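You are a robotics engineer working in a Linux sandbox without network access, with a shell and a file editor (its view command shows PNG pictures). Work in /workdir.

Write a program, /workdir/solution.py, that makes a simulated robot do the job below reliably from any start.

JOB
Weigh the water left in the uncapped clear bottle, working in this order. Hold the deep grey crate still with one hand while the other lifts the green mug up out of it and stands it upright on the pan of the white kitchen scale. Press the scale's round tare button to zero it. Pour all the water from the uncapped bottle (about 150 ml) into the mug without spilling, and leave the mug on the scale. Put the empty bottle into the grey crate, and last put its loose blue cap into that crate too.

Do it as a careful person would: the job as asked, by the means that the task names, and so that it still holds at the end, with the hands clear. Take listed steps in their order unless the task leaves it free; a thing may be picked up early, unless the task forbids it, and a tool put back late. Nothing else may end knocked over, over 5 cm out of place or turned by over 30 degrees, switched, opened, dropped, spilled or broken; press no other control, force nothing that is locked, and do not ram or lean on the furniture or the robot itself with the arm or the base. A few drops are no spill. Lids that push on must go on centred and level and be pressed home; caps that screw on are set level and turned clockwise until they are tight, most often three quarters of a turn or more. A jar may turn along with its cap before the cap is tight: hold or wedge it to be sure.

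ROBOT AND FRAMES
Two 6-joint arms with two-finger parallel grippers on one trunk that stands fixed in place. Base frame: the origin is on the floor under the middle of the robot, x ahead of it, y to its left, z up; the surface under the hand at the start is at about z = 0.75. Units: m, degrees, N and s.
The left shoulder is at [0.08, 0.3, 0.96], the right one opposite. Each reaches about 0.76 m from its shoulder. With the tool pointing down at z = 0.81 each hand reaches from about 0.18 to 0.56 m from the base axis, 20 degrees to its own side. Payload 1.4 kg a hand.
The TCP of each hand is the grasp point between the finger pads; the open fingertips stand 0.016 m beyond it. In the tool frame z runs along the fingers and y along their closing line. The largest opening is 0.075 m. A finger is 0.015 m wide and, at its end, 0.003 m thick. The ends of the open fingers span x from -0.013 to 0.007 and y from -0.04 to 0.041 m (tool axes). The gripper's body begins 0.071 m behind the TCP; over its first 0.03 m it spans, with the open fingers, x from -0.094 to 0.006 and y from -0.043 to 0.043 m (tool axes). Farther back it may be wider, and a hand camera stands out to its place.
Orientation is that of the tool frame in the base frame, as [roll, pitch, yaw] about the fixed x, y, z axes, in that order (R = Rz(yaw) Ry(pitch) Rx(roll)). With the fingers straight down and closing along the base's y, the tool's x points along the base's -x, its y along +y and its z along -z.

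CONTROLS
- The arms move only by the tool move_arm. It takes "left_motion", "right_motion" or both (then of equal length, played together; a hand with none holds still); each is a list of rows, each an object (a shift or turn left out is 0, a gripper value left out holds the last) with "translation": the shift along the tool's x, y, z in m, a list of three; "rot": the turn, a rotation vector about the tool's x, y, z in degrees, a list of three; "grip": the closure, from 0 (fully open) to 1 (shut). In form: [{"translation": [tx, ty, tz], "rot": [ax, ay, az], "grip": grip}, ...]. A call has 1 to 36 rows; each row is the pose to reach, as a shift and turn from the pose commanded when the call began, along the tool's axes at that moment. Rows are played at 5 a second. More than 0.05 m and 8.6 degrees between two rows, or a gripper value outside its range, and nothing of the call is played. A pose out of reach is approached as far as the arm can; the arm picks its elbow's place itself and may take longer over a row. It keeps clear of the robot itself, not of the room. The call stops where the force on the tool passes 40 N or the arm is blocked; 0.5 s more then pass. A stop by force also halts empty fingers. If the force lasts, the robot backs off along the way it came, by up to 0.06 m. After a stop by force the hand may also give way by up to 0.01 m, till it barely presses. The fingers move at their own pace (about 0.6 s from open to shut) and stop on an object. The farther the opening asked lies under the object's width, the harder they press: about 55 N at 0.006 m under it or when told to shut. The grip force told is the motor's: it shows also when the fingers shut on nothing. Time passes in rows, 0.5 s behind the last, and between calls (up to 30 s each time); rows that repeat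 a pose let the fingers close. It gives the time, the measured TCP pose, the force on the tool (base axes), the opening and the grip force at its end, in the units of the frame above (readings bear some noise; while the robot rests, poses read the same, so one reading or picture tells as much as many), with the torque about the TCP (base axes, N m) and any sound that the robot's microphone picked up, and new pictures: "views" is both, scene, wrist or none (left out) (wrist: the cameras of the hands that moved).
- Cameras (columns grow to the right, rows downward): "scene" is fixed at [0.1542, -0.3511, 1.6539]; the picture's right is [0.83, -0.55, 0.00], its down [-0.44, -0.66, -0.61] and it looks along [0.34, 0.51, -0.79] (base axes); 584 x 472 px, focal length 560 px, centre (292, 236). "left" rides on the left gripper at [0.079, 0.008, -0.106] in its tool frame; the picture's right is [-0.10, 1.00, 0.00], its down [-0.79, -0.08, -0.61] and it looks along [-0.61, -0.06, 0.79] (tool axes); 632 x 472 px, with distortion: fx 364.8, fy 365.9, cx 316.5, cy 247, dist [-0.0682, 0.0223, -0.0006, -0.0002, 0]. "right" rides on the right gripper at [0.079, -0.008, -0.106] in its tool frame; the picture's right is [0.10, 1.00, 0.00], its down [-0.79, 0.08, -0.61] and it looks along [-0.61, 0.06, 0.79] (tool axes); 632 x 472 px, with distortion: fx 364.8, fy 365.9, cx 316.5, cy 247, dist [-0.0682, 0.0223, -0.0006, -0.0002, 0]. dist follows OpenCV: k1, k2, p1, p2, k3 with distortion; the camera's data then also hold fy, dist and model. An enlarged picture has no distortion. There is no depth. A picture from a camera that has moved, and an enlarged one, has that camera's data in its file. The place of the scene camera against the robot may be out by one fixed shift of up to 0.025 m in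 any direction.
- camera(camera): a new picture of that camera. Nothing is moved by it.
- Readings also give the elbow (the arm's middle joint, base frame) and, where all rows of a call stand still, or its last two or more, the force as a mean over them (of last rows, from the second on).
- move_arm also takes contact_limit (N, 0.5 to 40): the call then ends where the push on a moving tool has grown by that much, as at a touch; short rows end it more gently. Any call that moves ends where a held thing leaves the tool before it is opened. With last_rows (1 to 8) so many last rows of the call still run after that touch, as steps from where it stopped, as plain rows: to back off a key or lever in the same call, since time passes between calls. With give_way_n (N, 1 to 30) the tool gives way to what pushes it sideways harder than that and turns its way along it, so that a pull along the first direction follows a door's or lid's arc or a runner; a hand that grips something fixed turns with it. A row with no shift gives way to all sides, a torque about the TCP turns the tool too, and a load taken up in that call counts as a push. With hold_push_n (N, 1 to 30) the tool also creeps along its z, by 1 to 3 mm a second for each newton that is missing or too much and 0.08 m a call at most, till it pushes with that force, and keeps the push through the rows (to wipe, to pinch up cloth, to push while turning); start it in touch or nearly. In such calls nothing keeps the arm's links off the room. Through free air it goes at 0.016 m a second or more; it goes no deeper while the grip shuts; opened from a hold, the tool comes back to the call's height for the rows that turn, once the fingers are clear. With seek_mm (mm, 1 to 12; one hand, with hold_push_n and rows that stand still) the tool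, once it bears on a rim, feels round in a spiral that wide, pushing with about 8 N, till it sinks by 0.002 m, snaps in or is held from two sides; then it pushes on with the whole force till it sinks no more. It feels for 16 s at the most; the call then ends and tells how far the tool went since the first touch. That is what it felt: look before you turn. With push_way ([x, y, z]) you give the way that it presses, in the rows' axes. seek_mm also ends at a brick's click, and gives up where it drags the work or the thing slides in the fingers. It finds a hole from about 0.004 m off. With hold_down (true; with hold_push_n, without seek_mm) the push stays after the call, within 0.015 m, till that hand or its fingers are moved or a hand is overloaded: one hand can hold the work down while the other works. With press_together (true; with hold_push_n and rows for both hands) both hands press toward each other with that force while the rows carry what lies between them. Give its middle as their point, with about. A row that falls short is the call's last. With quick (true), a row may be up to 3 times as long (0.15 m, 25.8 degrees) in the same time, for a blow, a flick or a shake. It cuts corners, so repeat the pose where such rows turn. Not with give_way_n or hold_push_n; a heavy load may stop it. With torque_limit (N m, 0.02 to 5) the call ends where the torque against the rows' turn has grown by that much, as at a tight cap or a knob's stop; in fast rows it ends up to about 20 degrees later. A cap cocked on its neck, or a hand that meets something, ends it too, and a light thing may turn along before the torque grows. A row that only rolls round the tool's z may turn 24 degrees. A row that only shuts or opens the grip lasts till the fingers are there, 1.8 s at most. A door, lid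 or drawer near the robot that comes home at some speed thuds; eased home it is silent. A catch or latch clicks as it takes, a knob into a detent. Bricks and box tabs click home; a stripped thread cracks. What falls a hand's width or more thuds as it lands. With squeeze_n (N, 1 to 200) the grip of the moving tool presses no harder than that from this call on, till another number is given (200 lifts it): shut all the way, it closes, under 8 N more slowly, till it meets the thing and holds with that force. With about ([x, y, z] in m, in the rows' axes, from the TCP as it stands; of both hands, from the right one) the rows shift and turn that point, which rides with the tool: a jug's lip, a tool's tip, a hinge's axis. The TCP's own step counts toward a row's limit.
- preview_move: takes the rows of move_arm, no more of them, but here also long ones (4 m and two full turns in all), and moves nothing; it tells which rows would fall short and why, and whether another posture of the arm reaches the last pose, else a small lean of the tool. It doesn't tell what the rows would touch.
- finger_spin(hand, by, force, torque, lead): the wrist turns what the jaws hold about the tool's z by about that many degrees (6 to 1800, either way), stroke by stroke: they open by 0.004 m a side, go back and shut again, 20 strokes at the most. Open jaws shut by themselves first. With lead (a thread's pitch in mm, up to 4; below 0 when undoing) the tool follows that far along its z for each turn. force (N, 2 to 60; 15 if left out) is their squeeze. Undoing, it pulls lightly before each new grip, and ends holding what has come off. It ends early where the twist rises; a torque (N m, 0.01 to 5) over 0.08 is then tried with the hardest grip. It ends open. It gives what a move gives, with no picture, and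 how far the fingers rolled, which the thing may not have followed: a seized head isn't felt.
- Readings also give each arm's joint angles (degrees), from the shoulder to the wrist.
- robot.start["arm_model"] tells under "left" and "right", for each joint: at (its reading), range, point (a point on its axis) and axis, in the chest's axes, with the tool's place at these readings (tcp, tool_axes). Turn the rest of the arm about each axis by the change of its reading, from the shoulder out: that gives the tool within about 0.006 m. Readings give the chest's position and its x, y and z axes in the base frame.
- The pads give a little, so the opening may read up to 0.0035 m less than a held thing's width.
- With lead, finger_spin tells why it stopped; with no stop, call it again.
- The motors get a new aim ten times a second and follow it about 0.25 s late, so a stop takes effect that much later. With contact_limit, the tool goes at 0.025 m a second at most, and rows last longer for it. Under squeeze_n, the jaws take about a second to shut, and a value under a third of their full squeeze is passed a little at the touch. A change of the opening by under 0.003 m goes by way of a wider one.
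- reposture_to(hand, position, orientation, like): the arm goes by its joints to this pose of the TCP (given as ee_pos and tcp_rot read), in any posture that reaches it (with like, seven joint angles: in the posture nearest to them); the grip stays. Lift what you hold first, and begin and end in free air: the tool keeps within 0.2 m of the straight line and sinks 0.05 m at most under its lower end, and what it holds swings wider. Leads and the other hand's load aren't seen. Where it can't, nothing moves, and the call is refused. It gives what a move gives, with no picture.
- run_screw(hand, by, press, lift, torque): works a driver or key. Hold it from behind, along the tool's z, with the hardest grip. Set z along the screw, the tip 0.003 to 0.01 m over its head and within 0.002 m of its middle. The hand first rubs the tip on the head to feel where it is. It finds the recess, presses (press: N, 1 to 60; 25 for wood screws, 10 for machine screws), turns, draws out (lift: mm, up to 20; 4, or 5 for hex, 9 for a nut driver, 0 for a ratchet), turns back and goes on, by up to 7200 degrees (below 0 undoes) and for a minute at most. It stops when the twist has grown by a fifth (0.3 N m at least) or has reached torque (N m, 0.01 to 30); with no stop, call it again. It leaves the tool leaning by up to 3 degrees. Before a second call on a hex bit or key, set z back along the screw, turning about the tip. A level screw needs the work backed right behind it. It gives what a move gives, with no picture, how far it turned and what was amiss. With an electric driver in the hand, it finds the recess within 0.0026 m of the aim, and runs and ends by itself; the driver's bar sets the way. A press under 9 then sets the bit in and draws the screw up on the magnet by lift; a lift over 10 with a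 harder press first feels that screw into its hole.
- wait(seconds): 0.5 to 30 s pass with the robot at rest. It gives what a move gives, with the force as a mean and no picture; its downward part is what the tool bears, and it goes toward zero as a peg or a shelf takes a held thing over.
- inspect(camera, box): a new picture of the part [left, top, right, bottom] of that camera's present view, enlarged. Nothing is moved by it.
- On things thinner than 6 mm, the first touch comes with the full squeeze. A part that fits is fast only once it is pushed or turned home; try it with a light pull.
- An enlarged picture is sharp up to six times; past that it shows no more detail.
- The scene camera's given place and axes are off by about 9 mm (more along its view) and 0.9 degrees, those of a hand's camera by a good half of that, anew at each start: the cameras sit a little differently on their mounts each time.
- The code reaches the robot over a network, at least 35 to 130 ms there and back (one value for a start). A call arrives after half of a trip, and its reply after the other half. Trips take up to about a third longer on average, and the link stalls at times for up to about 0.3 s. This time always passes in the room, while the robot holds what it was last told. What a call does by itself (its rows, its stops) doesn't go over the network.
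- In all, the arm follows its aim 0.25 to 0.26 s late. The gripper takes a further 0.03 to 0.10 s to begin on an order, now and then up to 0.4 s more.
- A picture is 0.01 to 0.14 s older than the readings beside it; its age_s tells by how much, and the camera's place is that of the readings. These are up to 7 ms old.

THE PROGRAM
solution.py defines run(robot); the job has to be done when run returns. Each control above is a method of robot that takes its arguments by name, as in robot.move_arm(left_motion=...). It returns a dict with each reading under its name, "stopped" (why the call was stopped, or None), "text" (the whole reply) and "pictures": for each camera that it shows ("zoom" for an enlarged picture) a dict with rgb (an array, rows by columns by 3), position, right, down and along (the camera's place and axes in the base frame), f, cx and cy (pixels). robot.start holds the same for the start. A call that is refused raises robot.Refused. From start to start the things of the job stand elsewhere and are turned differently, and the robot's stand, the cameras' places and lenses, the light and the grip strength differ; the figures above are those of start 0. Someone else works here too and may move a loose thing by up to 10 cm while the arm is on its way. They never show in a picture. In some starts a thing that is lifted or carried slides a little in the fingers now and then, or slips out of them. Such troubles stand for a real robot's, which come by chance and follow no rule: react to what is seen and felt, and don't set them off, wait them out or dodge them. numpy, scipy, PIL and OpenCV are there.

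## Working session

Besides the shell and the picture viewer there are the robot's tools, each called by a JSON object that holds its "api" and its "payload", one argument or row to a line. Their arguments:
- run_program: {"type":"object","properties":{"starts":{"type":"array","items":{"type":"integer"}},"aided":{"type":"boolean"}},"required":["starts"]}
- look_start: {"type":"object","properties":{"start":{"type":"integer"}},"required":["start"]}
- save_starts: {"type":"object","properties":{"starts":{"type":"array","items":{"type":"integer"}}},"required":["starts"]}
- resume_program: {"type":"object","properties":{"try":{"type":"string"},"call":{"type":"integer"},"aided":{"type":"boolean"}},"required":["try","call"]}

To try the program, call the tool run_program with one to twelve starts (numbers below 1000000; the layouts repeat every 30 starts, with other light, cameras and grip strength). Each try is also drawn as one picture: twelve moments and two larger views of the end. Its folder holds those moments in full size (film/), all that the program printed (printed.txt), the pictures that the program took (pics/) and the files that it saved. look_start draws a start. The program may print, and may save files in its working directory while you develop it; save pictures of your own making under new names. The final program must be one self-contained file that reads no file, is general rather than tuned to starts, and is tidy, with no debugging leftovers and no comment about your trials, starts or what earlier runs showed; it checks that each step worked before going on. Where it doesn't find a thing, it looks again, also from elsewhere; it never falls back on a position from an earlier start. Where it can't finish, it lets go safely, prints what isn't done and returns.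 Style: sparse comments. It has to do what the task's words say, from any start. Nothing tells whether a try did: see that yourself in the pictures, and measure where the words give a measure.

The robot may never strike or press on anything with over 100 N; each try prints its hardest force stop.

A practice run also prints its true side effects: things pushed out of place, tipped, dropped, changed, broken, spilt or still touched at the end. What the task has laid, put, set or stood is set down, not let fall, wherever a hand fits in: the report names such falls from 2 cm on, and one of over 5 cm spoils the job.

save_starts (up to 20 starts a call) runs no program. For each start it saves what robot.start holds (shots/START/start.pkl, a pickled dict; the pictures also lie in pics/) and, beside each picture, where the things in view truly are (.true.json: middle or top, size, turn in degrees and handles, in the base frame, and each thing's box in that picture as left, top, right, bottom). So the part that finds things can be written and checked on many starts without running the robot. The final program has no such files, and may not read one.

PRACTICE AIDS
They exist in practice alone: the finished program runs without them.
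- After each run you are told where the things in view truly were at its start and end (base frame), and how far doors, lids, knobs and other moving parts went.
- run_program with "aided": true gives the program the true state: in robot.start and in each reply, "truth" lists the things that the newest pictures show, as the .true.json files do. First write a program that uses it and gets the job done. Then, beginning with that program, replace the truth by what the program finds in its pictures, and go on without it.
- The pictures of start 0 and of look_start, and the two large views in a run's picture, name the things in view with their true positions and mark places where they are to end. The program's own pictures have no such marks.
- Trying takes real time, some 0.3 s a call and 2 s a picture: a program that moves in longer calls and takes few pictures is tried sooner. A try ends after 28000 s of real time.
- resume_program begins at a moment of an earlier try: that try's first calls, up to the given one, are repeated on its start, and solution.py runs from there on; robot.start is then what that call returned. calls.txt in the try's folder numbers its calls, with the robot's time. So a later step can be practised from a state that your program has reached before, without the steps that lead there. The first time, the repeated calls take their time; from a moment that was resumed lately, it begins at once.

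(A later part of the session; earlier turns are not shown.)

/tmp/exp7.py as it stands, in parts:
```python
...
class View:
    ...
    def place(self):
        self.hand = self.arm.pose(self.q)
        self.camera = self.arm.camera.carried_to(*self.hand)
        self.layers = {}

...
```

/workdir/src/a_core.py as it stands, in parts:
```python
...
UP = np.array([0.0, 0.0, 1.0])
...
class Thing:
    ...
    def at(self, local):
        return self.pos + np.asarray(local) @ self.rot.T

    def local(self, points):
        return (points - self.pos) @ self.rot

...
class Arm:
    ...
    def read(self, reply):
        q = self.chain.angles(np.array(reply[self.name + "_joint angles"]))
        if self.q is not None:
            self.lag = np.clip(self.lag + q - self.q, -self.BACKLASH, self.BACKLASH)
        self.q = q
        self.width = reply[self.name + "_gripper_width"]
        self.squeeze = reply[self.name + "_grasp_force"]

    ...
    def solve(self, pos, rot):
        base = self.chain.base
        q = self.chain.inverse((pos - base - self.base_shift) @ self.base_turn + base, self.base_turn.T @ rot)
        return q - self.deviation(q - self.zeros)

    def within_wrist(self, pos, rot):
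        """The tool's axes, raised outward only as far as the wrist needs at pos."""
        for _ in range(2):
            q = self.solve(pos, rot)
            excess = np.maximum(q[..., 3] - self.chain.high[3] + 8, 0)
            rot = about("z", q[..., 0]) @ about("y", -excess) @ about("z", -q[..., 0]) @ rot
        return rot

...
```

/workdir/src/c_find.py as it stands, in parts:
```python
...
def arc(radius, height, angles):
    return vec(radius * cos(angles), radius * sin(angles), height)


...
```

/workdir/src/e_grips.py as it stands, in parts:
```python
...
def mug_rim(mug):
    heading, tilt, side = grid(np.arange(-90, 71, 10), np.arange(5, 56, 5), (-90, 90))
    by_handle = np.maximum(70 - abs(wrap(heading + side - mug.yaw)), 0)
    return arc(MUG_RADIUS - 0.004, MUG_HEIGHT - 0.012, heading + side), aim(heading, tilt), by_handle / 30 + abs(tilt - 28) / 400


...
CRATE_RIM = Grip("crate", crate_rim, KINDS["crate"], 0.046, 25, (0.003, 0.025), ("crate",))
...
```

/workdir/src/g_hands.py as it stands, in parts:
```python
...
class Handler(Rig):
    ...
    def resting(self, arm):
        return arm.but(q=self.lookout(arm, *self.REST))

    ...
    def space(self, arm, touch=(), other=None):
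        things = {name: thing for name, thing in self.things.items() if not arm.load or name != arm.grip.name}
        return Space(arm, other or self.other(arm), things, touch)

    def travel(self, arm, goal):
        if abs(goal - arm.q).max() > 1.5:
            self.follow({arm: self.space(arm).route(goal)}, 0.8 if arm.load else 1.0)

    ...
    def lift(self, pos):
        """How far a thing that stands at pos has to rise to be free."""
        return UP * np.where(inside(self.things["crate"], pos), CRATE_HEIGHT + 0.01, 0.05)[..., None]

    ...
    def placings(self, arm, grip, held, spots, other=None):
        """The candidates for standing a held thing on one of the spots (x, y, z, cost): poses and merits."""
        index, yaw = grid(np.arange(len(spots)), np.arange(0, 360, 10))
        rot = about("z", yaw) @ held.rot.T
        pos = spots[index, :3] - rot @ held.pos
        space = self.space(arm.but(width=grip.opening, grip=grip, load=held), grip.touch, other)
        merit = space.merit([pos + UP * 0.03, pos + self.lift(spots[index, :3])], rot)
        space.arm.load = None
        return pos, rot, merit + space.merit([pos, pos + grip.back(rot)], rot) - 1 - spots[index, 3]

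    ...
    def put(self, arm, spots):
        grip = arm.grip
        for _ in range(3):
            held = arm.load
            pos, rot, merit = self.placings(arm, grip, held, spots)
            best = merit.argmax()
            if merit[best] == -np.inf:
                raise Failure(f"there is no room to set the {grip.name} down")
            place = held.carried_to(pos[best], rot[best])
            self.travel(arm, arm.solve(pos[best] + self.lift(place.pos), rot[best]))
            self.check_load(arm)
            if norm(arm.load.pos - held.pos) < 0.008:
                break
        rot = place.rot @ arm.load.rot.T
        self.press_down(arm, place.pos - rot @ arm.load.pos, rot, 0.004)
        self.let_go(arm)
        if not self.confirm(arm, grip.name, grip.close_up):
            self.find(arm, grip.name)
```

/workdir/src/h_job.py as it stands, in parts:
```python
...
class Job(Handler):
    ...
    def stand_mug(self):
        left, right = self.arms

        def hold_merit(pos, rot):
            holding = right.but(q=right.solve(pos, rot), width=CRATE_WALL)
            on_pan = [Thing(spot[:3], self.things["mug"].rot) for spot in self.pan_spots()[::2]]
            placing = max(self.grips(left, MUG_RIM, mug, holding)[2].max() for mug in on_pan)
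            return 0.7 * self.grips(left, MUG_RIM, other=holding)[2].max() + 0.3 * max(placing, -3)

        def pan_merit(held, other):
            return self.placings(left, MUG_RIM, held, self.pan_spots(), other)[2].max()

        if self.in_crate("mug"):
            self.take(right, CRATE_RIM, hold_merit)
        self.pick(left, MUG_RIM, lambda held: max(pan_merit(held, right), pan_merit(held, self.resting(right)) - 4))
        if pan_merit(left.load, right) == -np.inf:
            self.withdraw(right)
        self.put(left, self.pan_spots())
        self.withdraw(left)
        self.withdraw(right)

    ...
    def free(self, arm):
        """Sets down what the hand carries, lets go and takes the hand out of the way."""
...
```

```bash
cd /workdir && python - <<'E'
def sub(p,a,b,n=1):
    s=open(p).read();assert s.count(a)==n,(p,a,s.count(a));open(p,'w').write(s.replace(a,b))
sub('src/h_job.py','pan_merit(held, self.resting(right)) - 4))','pan_merit(held, self.resting(right)) - 4, -9))')
sub('src/e_grips.py','abs(tilt - 28) / 400','np.maximum(tilt - 25, 8 * (25 - tilt)) / 500')
E
cat > dev/t39.py <<'E'
from dev.sim import *
class D(Dry):
    def take(s,arm,grip,onward):
        r=super().take(arm,grip,onward)
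        if grip is CRATE_RIM and s.d is not None:
            m=s.things['mug'];l=s.things['crate'].local(m.pos+s.d);l[:2]=np.clip(l[:2],[-.11,-.096],[.147,.096]);m.pos=s.things['crate'].at(l);s.d=None
        return r
for n in map(int,sys.argv[2:]):
    o=''
    for a in map(int,sys.argv[1].split(',')):
        j=D(n,1);j.d=arc(.1,0,a) if a>=0 else np.zeros(3);o+=f'\n   {a}:'
        for k in range(3):
            try: j.stand_mug();break
            except Failure as e:
                j.notes.append('FAIL '+str(e)[4:30])
                for arm in j.arms:
                    try: j.free(arm)
                    except Failure as e: j.notes.append('FREEFAIL '+str(e))
        o+=' | '.join(j.notes)
    print(n,j.things['crate'].pos[:2].round(2),o,flush=True)
E
(python -m dev.t39 135,180 17 6 > /tmp/a.txt & python -m dev.t39 -1,135 5 8 18 0 > /tmp/b.txt; wait; cat /tmp/a.txt /tmp/b.txt)
```

```text
5 [0.47 0.28] 
   -1:r:crate_rim h90 t73 m1.0 | l:mug_rim h-60 t10 m1.0 | put [ 0.44 -0.01] h40 t10 arm36
   135:r:crate_rim h90 t73 m1.0 | l:mug_rim h-30 t5 m0.5 | put [ 0.44 -0.01] h40 t5 crate34
8 [0.46 0.23] 
   -1:r:crate_rim h89 t73 m1.0 | l:mug_rim h-40 t35 m1.0 | put [ 0.47 -0.08] h-40 t35 crate25
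   135:r:crate_rim h89 t73 m1.0 | l:mug_rim h70 t25 m0.8 | put [ 0.47 -0.06] h-60 t25 arm17
18 [0.47 0.23] 
   -1:r:crate_rim h89 t73 m1.0 | l:mug_rim h-40 t30 m1.0 | put [ 0.47 -0.04] h20 t30 arm27
   135:r:crate_rim h89 t73 m1.0 | l:mug_rim h20 t30 m-0.7 | put [ 0.47 -0.04] h20 t30 arm27
0 [0.51 0.28] 
   -1:r:crate_rim h0 t73 m1.0 | l:mug_rim h-30 t35 m1.0 | put [ 0.47 -0.01] h-0 t35 arm35
   135:r:crate_rim h0 t73 m1.0 | l:mug_rim h-30 t10 m-0.4 | EARLY | put [0.47 0.01] h10 t10 crate32Traceback (most recent call last):
  File "<frozen runpy>", line 203, in _run_module_as_main
  File "<frozen runpy>", line 88, in _run_code
  File "/workdir/dev/t39.py", line 13, in <module>
    try: j.stand_mug();break
         ~~~~~~~~~~~^^
  File "/workdir/src/h_job.py", line 80, in stand_mug
    self.pick(left, MUG_RIM, lambda held: max(pan_merit(held, right), pan_merit(held, self.resting(right)) - 4, -9))
    ~~~~~~~~~^^^^^^^^^^^^^^^^^^^^^^^^^^^^^^^^^^^^^^^^^^^^^^^^^^^^^^^^^^^^^^^^^^^^^^^^^^^^^^^^^^^^^^^^^^^^^^^^^^^^^^^
  File "/workdir/src/g_hands.py", line 176, in pick
    held = self.take(arm, grip, lambda pos, rot: onward(self.things[grip.name].seen_from(pos, rot)))
  File "/workdir/dev/t39.py", line 4, in take
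    r=super().take(arm,grip,onward)
  File "/workdir/dev/sim.py", line 30, in take
    s.gw=np.mean(grip.widths);return super().take(arm,grip,onward)
                                     ~~~~~~~~~~~~^^^^^^^^^^^^^^^^^
  File "/workdir/src/g_hands.py", line 164, in take
    pos, rot = self.approach(arm, grip, onward)
               ~~~~~~~~~~~~~^^^^^^^^^^^^^^^^^^^
  File "/workdir/src/g_hands.py", line 150, in approach
    pos, rot = self.choose(arm, grip, onward)
               ~~~~~~~~~~~^^^^^^^^^^^^^^^^^^^
  File "/workdir/dev/sim.py", line 32, in choose
    t=time.time();p,r=super().choose(arm,grip,onward)
                      ~~~~~~~~~~~~~~^^^^^^^^^^^^^^^^^
  File "/workdir/src/g_hands.py", line 133, in choose
    pos, rot, merit = self.grips(arm, grip)
                      ~~~~~~~~~~^^^^^^^^^^^
  File "/workdir/src/g_hands.py", line 122, in grips
    thing = thing or self.things[grip.name]
                     ~~~~~~~~~~~^^^^^^^^^^^
KeyError: 'mug'
```

```bash
cd /workdir && python - <<'E'
def sub(p,a,b,n=1):
    s=open(p).read();assert s.count(a)==n,(p,a,s.count(a));open(p,'w').write(s.replace(a,b))
p='src/g_hands.py'
sub(p,'''        merit = space.merit([pos + UP * 0.03, pos + self.lift(spots[index, :3])], rot)
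''','''        top = pos + self.lift(spots[index, :3])
        merit = space.merit([pos + UP * 0.03, top], np.array([rot, arm.within_wrist(top, rot)]))
''')
sub(p,'''            self.travel(arm, arm.solve(pos[best] + self.lift(place.pos), rot[best]))
''','''            top = pos[best] + self.lift(place.pos)
            self.travel(arm, arm.solve(top, arm.within_wrist(top, rot[best])))
''')
sub('dev/t39.py','''                    except Failure as e: j.notes.append('FREEFAIL '+str(e))
''','''                    except Failure as e: j.notes.append('FREEFAIL '+str(e))
                if j.left.grip: break
''')
E
(python -m dev.t39 135,180 17 > /tmp/a.txt & python -m dev.t39 135,225 6 12 > /tmp/b.txt; wait; cat /tmp/a.txt /tmp/b.txt)
```

```text
17 [0.56 0.18] 
   135:r:crate_rim h90 t60 m1.0 | l:mug_rim h20 t5 m0.4 | EARLY | FAIL e is no room to set the mu | put [0.52 0.19] h-40 t5 crate34 | r:crate_rim h90 t60 m1.0 | l:mug_rim h-50 t10 m1.0 | EARLY | FAIL e is no room to set the mu | put [0.52 0.23] h20 t10 crate38 | r:crate_rim h0 t60 m1.0 | l:mug_rim h40 t55 m0.8 | EARLY | put [ 0.55 -0.11] h-20 t55 trunk56
   180:r:crate_rim h90 t60 m1.0 | l:mug_rim h-90 t15 m1.0 | EARLY | FAIL e is no room to set the mu | put [0.52 0.16] h-40 t15 crate31 | r:crate_rim h90 t60 m1.0 | l:mug_rim h-30 t35 m0.7 | EARLY | put [ 0.52 -0.09] h-10 t35 crate25
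6 [0.51 0.18] 
   135:r:crate_rim h0 t77 m1.0 | l:mug_rim h-30 t5 m0.6 | EARLY | FAIL e is no room to set the mu | put [0.51 0.2 ] h-30 t5 crate30 | r:crate_rim h0 t77 m1.0 | l:mug_rim h-10 t35 m1.0 | put [ 0.47 -0.09] h10 t35 arm30
   225:r:crate_rim h0 t77 m1.0 | l:mug_rim h-70 t50 m-1.6 | put [ 0.52 -0.09] h10 t50 arm15
12 [0.46 0.17] 
   135:r:crate_rim h0 t77 m1.0 | l:mug_rim h-20 t20 m-0.7 | EARLY | put [ 0.42 -0.08] h-50 t20 crate14
   225:r:crate_rim h0 t77 m1.0 | l:mug_rim h-70 t55 m0.1 | put [ 0.48 -0.08] h20 t55 arm20
```

```bash
cd /workdir; ls; ls src dev dev/parts bak; wc -l src/*.py; cat dev/build.sh
```

```text
bak
dev
pics
runs
shots
solution.py
src
start0
bak:
src_011
src_012
src_013

dev:
a.png
anchor.py
anchor2.py
b.png
build.sh
calib_test.py
design.py
fitmodel.py
fitmodel2.py
fitmodel3.py
geom.py
kin0.py
lib.py
m0.png
m1.png
m2.png
m3.png
montage.py
off.py
parts
plan0.py
plan1.py
plan2.py
plan3.py
prevdata.pkl
sfm.py
sim.py
t1.py
t10.py
t11.py
t12.py
t13.py
t14.py
t15.py
t16.py
t17.py
t18.py
t19.py
t2.py
t20.py
t21.py
t22.py
t23.py
t24.py
t25.py
t26.py
t27.py
t28.py
t29.py
t3.py
t30.py
t31.py
t32.py
t33.py
t34.py
t35.py
t36.py
t37.py
t38.py
t39.py
t4.py
t40.py
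t5.py
t6.py
t7.py
t8.py
t9.py
tips.py
views.py

dev/parts:
base0.py
exp1.py
exp2.py
exp3.py
exp4.py
exp5.py
exp6.py
exp7.py
logger.py
none.py
rig0.py

src:
a_core.py
b_view.py
c_find.py
d_space.py
e_grips.py
f_rig.py
g_hands.py
h_job.py
  258 src/a_core.py
  142 src/b_view.py
  224 src/c_find.py
  164 src/d_space.py
   80 src/e_grips.py
   94 src/f_rig.py
  247 src/g_hands.py
  233 src/h_job.py
 1442 total
#!/bin/bash
# usage: build.sh [experiment file]  -> dev build with logger ; build.sh final
cd /workdir
if [ "$1" = final ]; then cat src/*.py > solution.py; else cat src/*.py $1 dev/parts/logger.py > solution.py; fi
python -c "import ast;ast.parse(open('solution.py').read())"; wc -l solution.py
```

```bash
cd /workdir; cat src/a_core.py src/b_view.py
```

```text
"""Weighs the water of a bottle in a mug on a kitchen scale, then clears the bottle and its cap into a crate.

Lengths are in m and angles in degrees. A pose is a pair (position, rotation matrix) in the base frame.
"""
from copy import copy
from dataclasses import dataclass
from itertools import combinations, product

import cv2
import numpy as np
from scipy.optimize import least_squares
from scipy.spatial.transform import Rotation

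TABLE = 0.75
UP = np.array([0.0, 0.0, 1.0])
OPENING, EMPTY = 0.075, 0.002

CRATE_HALF, CRATE_HEIGHT, CRATE_FLOOR, CRATE_WALL = np.array([0.2, 0.15]), 0.17, 0.012, 0.013
HOLE_COUNT, HOLE_PITCH, HOLE_SIZE = (8, 5), np.array([0.042, 0.0477]), 0.0255
SCALE_HALF, SCALE_HEIGHT = np.array([0.11, 0.085]), 0.018
PAN = np.array([0.018, 0.0, SCALE_HEIGHT])
BUTTON, BUTTON_RADIUS = np.array([-0.086, -0.055, 0.021]), 0.009
DISPLAY, DISPLAY_HALF = np.array([-0.086, -0.001, SCALE_HEIGHT]), np.array([0.012, 0.0295])
MUG_RADIUS, MUG_HEIGHT = 0.039, 0.095
BOTTLE_RADIUS, BOTTLE_HEIGHT, NECK_RADIUS = 0.032, 0.213, 0.014
LABEL_FOOT, LABEL_TOP, SHOULDER, NECK_FOOT, NECK_RING = 0.063, 0.112, 0.145, 0.19, 0.2
CAP_RADIUS, CAP_HEIGHT = 0.016, 0.013
WATER_GRAMS = 150
TIPS = (40, 60, 76, 87, 93, 99, 105, 111, 124)


class Failure(Exception):
    """A step did not work."""


# ---------------------------------------------------------------- geometry

def vec(*parts):
    return np.stack(np.broadcast_arrays(*parts), -1).astype(float)


def norm(v):
    return np.linalg.norm(v, axis=-1)


def unit(v):
    return v / np.maximum(norm(v), 1e-12)[..., None]


def cos(degrees):
    return np.cos(np.radians(degrees))


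def sin(degrees):
    return np.sin(np.radians(degrees))


def bearing(v):
    return np.degrees(np.arctan2(v[..., 1], v[..., 0]))


def wrap(degrees):
    return (degrees + 180) % 360 - 180


def about(axis, degrees):
    k = "xyz".index(axis)
    i, j = (k + 1) % 3, (k + 2) % 3
    m = np.zeros(np.shape(degrees) + (3, 3))
    m[..., k, k] = 1
    m[..., i, i] = m[..., j, j] = cos(degrees)
    m[..., j, i] = sin(degrees)
    m[..., i, j] = -m[..., j, i]
    return m


def turn(degrees):
    return Rotation.from_rotvec(degrees, degrees=True).as_matrix()


def turn_of(matrix):
    return Rotation.from_matrix(matrix).as_rotvec(degrees=True)


def apply(rot, v):
    return np.einsum("...ij,...j->...i", rot, v)


def transposed(rot):
    return np.swapaxes(rot, -1, -2)


def aim(heading, tilt, roll=0.0):
    """Tool axes with the fingers raised by tilt from straight down, toward heading."""
    return about("z", heading) @ about("y", 180.0 - np.asarray(tilt)) @ about("z", roll)


def grid(*ranges):
    return [g.ravel() for g in np.meshgrid(*ranges, indexing="ij")]


@dataclass
class Thing:
    """Where a thing is: the middle of its underside and its axes, in the base frame or in a hand's."""
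    pos: np.ndarray
    rot: np.ndarray
    score: float = 0.0

    @property
    def yaw(self):
        return bearing(self.rot[:, 0])

    @property
    def lean(self):
        return np.degrees(np.arccos(np.clip(self.rot[2, 2], -1, 1)))

    def at(self, local):
        return self.pos + np.asarray(local) @ self.rot.T

    def local(self, points):
        return (points - self.pos) @ self.rot

    def seen_from(self, pos, rot):
        return Thing(rot.T @ (self.pos - pos), rot.T @ self.rot, self.score)

    def carried_to(self, pos, rot):
        return Thing(pos + rot @ self.pos, rot @ self.rot, self.score)


# ---------------------------------------------------------------- arms

class Chain:
    """An arm's nominal kinematics; at zero angles the upper arm stands upright and the rest points ahead."""
    ZERO = np.array([0, 0, 0, 90, 0, 90, 0])
    JOINTS = [0, 1, 3, 4, 5, 6]

    def __init__(self, model, chest):
        rot, shift, points, axes = np.eye(3), np.zeros(3), [], []
        for point, axis, at, zero in zip(model["point"], model["axis"], model["at"], self.ZERO):
            points.append(rot @ point + shift)
            axes.append(rot @ axis)
            step = turn(np.array(axis) * (zero - at))
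            shift, rot = shift + rot @ (point - step @ point), rot @ step
        tcp = rot @ model["tcp"] + shift
        self.base = vec(points[0][0], points[0][1], points[1][2]) + chest
        self.offset = points[1][0] - points[0][0]
        self.upper = points[3][2] - points[1][2]
        self.fore = (points[4] - points[3]) * [1, 0, 1]
        self.link = points[5][0] - points[4][0]
        self.wrist = vec(tcp[2] - points[4][2], 0, points[5][0] - tcp[0])
        self.sign = np.sign([axes[0][2], 1, 1, 1, axes[5][2], axes[6][0]])
        self.low, self.high = np.sort([self.angles(ends) for ends in np.array(model["range"]).T], axis=0)

    def angles(self, readings):
        return (readings - self.ZERO)[self.JOINTS] * self.sign

    def frames(self, q):
        """The poses of the tool and the three long links."""
        swing = about("z", q[..., 0])
        upper, fore, link = (swing @ about("y", q[..., 1:n].sum(-1)) for n in (2, 3, 4))
        shoulder = self.base + swing[..., 0] * self.offset
        elbow = shoulder + upper[..., 2] * self.upper
        hinge = elbow + fore @ self.fore
        rot = link @ about("z", q[..., 4]) @ about("x", q[..., 5]) @ about("y", 90.0)
        pos = hinge + link[..., 0] * self.link - rot @ self.wrist
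        return (pos, rot), (shoulder, upper), (elbow, fore), (hinge, link)

    def pose(self, q):
        return self.frames(q)[0]

    def inverse(self, pos, rot):
        wrist = pos + rot @ self.wrist - self.base
        swing = bearing(wrist)
        local = about("z", -swing) @ rot
        pitch = bearing(vec(local[..., 0, 2], -local[..., 2, 2]))
        hinge = vec(norm(wrist[..., :2]) - self.offset - self.link * cos(pitch), wrist[..., 2] + self.link * sin(pitch))
        upper, fore, span = self.upper, norm(self.fore), norm(hinge)
        at_shoulder, at_elbow = np.degrees(np.arccos(np.clip(
            [(upper ** 2 + span ** 2 - fore ** 2) / (2 * upper * span),
             (upper ** 2 + fore ** 2 - span ** 2) / (2 * upper * fore)], -1, 1)))
        lift = 90 - bearing(hinge) - at_shoulder
        bend = 90 - at_elbow + bearing(self.fore[::2])
        side = np.degrees(np.arcsin(np.clip(local[..., 1, 2], -1, 1)))
        return vec(swing, lift, bend, pitch - lift - bend, side, bearing(vec(local[..., 1, 1], local[..., 1, 0])))

    def slack(self, q):
        """Degrees left to the nearest joint stop or to a nearly straight elbow."""
        straight = q[..., 2] + 80 - bearing(self.fore[::2])
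        return np.minimum(np.minimum(q - self.low, self.high - q).min(-1), straight)


class Arm:
    """An arm's state and the errors between its motor angles and the true places of its hand and camera."""
    # Spread of the errors: joint zeros, camera turn, camera shift, base shift, base tilt.
    SPREAD = np.r_[1.0, 0.5, 0.5, 4.0, 2.5, 2.5, [0.3] * 3, [0.004] * 3, [0.02] * 3, 0.3, 0.6]
    BACKLASH = np.array([0.15, 0.02, 0.02, 0.02, 0.06, 0.02])
    SAG = np.array([[0, 0.28, 0, 0, 0, 0], [0, 0.18, 0.2, 0, 0, 0], [0, 0.05, 0.06, 0.29, 0, 0]])

    def __init__(self, name, start):
        self.name = name
        self.side = 1 if name == "left" else -1
        self.chain = Chain(start["arm_model"][name], np.array(start["chest position"]))
        self.set_errors(np.zeros(len(self.SPREAD)))
        self.q, self.lag, self.lead, self.trim = None, np.zeros(6), np.zeros(6), np.zeros(6)
        self.read(start)
        self.home, self.command = self.q, self.q
        picture = start["pictures"][name]
        axes = Rotation.from_matrix(np.c_[picture["right"], picture["down"], picture["along"]]).as_matrix()
        self.mount = Thing(np.array(picture["position"]), axes).seen_from(*self.chain.pose(self.q))
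        self.grip, self.load, self.berth = None, None, 0.0

    def set_errors(self, errors):
        self.zeros, self.camera_turn, self.camera_shift = errors[:6], turn(errors[6:9]), errors[9:12]
        self.base_shift, self.base_turn = errors[12:15], turn([errors[15], errors[16], 0])

    def read(self, reply):
        q = self.chain.angles(np.array(reply[self.name + "_joint angles"]))
        if self.q is not None:
            self.lag = np.clip(self.lag + q - self.q, -self.BACKLASH, self.BACKLASH)
        self.q = q
        self.width = reply[self.name + "_gripper_width"]
        self.squeeze = reply[self.name + "_grasp_force"]

    def deviation(self, q):
        return self.zeros + vec(sin(q[..., 1]), cos(q[..., 1:3].sum(-1)), cos(q[..., 1:4].sum(-1))) @ self.SAG

    def frames(self, q):
        """The true frames of the tool and the three long links at motor angles q."""
        base = self.chain.base
        return [((pos - base) @ self.base_turn.T + base + self.base_shift, self.base_turn @ rot)
                for pos, rot in self.chain.frames(q + self.deviation(q))]

    def pose(self, q=None):
        return self.frames(self.q - self.lag if q is None else q)[0]

    def solve(self, pos, rot):
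        base = self.chain.base
        q = self.chain.inverse((pos - base - self.base_shift) @ self.base_turn + base, self.base_turn.T @ rot)
        return q - self.deviation(q - self.zeros)

    def within_wrist(self, pos, rot):
        """The tool's axes, raised outward only as far as the wrist needs at pos."""
        for _ in range(2):
            q = self.solve(pos, rot)
            excess = np.maximum(q[..., 3] - self.chain.high[3] + 8, 0)
            rot = about("z", q[..., 0]) @ about("y", -excess) @ about("z", -q[..., 0]) @ rot
        return rot

    def but(self, **state):
        """A copy in another state, to plan with."""
        twin = copy(self)
        vars(twin).update(state)
        return twin

    @property
    def camera(self):
        return Thing(self.mount.pos + self.camera_shift, self.mount.rot @ self.camera_turn)


# ---------------------------------------------------------------- pictures

def hand_parts(width):
    """Corners of the two fingers and the palm in the tool frame."""
    fingers = [[(x, side * (width / 2 + y), z) for x, y, z in (
        (0.006, 0, 0.016), (0.006, 0.003, 0.016), (-0.012, 0, 0.016), (-0.012, 0.003, 0.016),
        (0.007, 0, -0.062), (0.007, 0.032, -0.062), (-0.094, 0, -0.056), (-0.094, 0.032, -0.056))] for side in (-1, 1)]
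    palm = list(product((0.006, -0.094), (-0.075, 0.075), (-0.058, -0.08)))
    return [np.array(part) for part in (*fingers, palm)]


class View:
    """A hand camera's picture with the arm's state at that moment."""

    def __init__(self, picture, arm):
        self.rgb, self.arm, self.q, self.width = picture["rgb"], arm, arm.q - arm.lag, arm.width
        self.focal = np.array([picture["f"], picture.get("fy", picture["f"])])
        self.centre = np.array([picture["cx"], picture["cy"]])
        self.dist = np.array(picture.get("dist", np.zeros(5)), float)
        self.place()

    def place(self):
        self.hand = self.arm.pose(self.q)
        self.camera = self.arm.camera.carried_to(*self.hand)
        self.layers = {}

    def pixels(self, local):
        """Pixels of points given in the camera's frame; far outside the picture if they are not in front of it."""
        depth = np.maximum(local[..., 2], 1e-4)
        x, y = local[..., 0] / depth, local[..., 1] / depth
        k1, k2, p1, p2, fx, fy, cx, cy = np.r_[self.dist[:4], self.focal, self.centre].tolist()
        r2 = np.minimum(x * x + y * y, 2.0)
        gain = 1 + r2 * (k1 + k2 * r2) + 2 * np.clip(p1 * y + p2 * x, -0.01, 0.01)
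        return np.stack([(x * gain + p2 * r2) * fx + cx, (y * gain + p1 * r2) * fy + cy], -1)

    def project(self, points):
        return self.pixels(self.camera.local(points))

    def rays(self, pixels):
        """Unit directions in the camera's frame."""
        flat = cv2.undistortPoints(((pixels - self.centre) / self.focal)[:, None], np.eye(3), self.dist)[:, 0]
        return unit(vec(flat[:, 0], flat[:, 1], 1))

    def free(self, margin=4):
        """Mask of the pixels that the camera's own hand does not hide."""
        hidden = np.zeros(self.rgb.shape[:2], np.uint8)
        for part in hand_parts(self.width):
            corners = np.clip(self.pixels(self.arm.camera.local(part)), -8000, 8000)
            cv2.fillConvexPoly(hidden, cv2.convexHull(corners.astype(np.int32)), 1)
        return cv2.dilate(hidden, np.ones((2 * margin + 1,) * 2)) == 0

    def layer(self, name):
        """A logarithmic measure of brightness or colour per pixel, NaN where the hand is."""
        if not self.layers:
            colour = np.log(cv2.GaussianBlur(self.rgb.astype(np.float32), (0, 0), 0.6) + 14)
            colour[~self.free()] = np.nan
            r, g, b = np.moveaxis(colour, 2, 0)
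            self.layers = {"light": (r + g + b) / 3, "green": g - np.maximum(r, b), "blue": b - np.maximum(r, g - 0.15),
                           "warm": r - b, "lime": g - b}
        return self.layers[name]

    def sample(self, name, local):
        """A layer's values at a two-dimensional array of points in the camera's frame."""
        pixels = np.float32(np.clip(self.pixels(local), -99, 9999))
        return cv2.remap(self.layer(name), pixels, None, cv2.INTER_LINEAR, borderValue=np.nan)


# ---------------------------------------------------------------- calibration

FINGERTIPS = np.array([[0.005, -0.0396, 0.016], [0.005, 0.0396, 0.016]])


def find_fingertips(views):
    """Pixels of the two open fingertips, which stay dark in all of one camera's pictures."""
    light = np.sort([view.rgb.max(2) for view in views], axis=0)[-2].astype(np.float32)
    tips = []
    for guess in views[0].pixels(views[0].arm.camera.local(FINGERTIPS)).round():
        patch = cv2.resize(cv2.getRectSubPix(light, (121, 121), tuple(guess)), None, fx=4, fy=4)
        dark = patch < (np.percentile(patch[-40:], 8) + np.percentile(patch[:60], 30)) / 2
        _, labels, stats, _ = cv2.connectedComponentsWithStats(dark.astype(np.uint8))
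        rows, columns = np.nonzero(labels == 1 + stats[1:, cv2.CC_STAT_AREA].argmax())
        top = rows < rows.min() + 12
        tips.append(guess + (vec(columns[top].mean(), rows[top].mean()) + 0.5) / 4 - 60.5)
    return np.array(tips)


def match_features(views):
    """For each feature seen in two pictures: their two indices and the two rays."""
    sift = cv2.SIFT_create(1200, contrastThreshold=0.02, enable_precise_upscale=True)
    features = []
    for view in views:
        keys, marks = sift.detectAndCompute(cv2.cvtColor(view.rgb, cv2.COLOR_RGB2GRAY), view.free(28).astype(np.uint8))
        if len(keys) < 10:
            raise Failure("a picture shows too little to calibrate the arms")
        features.append((view.rays(np.array([key.pt for key in keys])), np.sqrt(marks / marks.sum(1, keepdims=True))))
    matches = []
    for a, b in combinations(range(len(views)), 2):
        unlike = 1 - features[a][1] @ features[b][1].T
        best = unlike.argmin(1)
        nearest, second = np.partition(unlike, 1, axis=1)[:, :2].T
        sure = np.nonzero((unlike.argmin(0)[best] == np.arange(len(best))) & (nearest < 0.55 * second))[0]
        matches += [(a, b, features[a][0][i], features[b][0][best[i]]) for i in sure]
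    return [np.array(column) for column in zip(*matches)]


def calibrate(arms, views):
    """Fits both arms' errors so that matched rays meet and the fingertips are where they show."""
    first, second, first_rays, second_rays = match_features(views)
    own = [[i for i, view in enumerate(views) if view.arm is arm] for arm in arms]
    tips = [find_fingertips([views[i] for i in indices]) for indices in own]
    angles = np.array([view.q for view in views])

    def misfits(x, chosen):
        eyes, axes, priors = np.zeros((len(views), 3)), np.zeros((len(views), 3, 3)), [x]
        for arm, errors, indices, seen in zip(arms, x.reshape(2, -1), own, tips):
            arm.set_errors(errors * arm.SPREAD)
            pos, rot = arm.pose(angles[indices])
            eyes[indices], axes[indices] = pos + rot @ arm.camera.pos, rot @ arm.camera.rot
            priors.append(np.arcsinh((views[indices[0]].pixels(arm.camera.local(FINGERTIPS)) - seen).ravel()) * 4)
            priors.append((arm.pose(arm.home)[0] - arm.chain.pose(arm.home)[0]) / 0.004)
        base = eyes[second[chosen]] - eyes[first[chosen]]
        a, b = apply(axes[first[chosen]], first_rays[chosen]), apply(axes[second[chosen]], second_rays[chosen])
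        across_a, across_b, normal = np.cross(base, a), np.cross(base, b), np.cross(a, b)
        gap = views[0].focal[0] * (across_a * b).sum(1) / np.hypot(norm(across_a), norm(across_b))
        return gap, (across_b * normal).sum(1) / (norm(normal) ** 2 + 1e-12), np.concatenate(priors)

    def residuals(x, chosen, scale):
        gap, _, priors = misfits(x, chosen)
        return np.r_[0.5 * np.sign(gap) * np.sqrt(np.log1p((gap / scale) ** 2)), priors]

    x = np.zeros(2 * len(Arm.SPREAD))
    for gate, scale in ((50, 8), (15, 3), (4, 1), (1.5, 0.5)):
        gap, distance, _ = misfits(x, slice(None))
        chosen = (abs(gap) < gate) & (distance > 0.12) & (distance < 2)
        if chosen.sum() < 300:
            raise Failure("the pictures have too little in common to calibrate the arms")
        x = least_squares(residuals, x, args=(chosen, scale), max_nfev=20).x
    misfits(x, chosen)
    for view in views:
        view.place()
    return x
```

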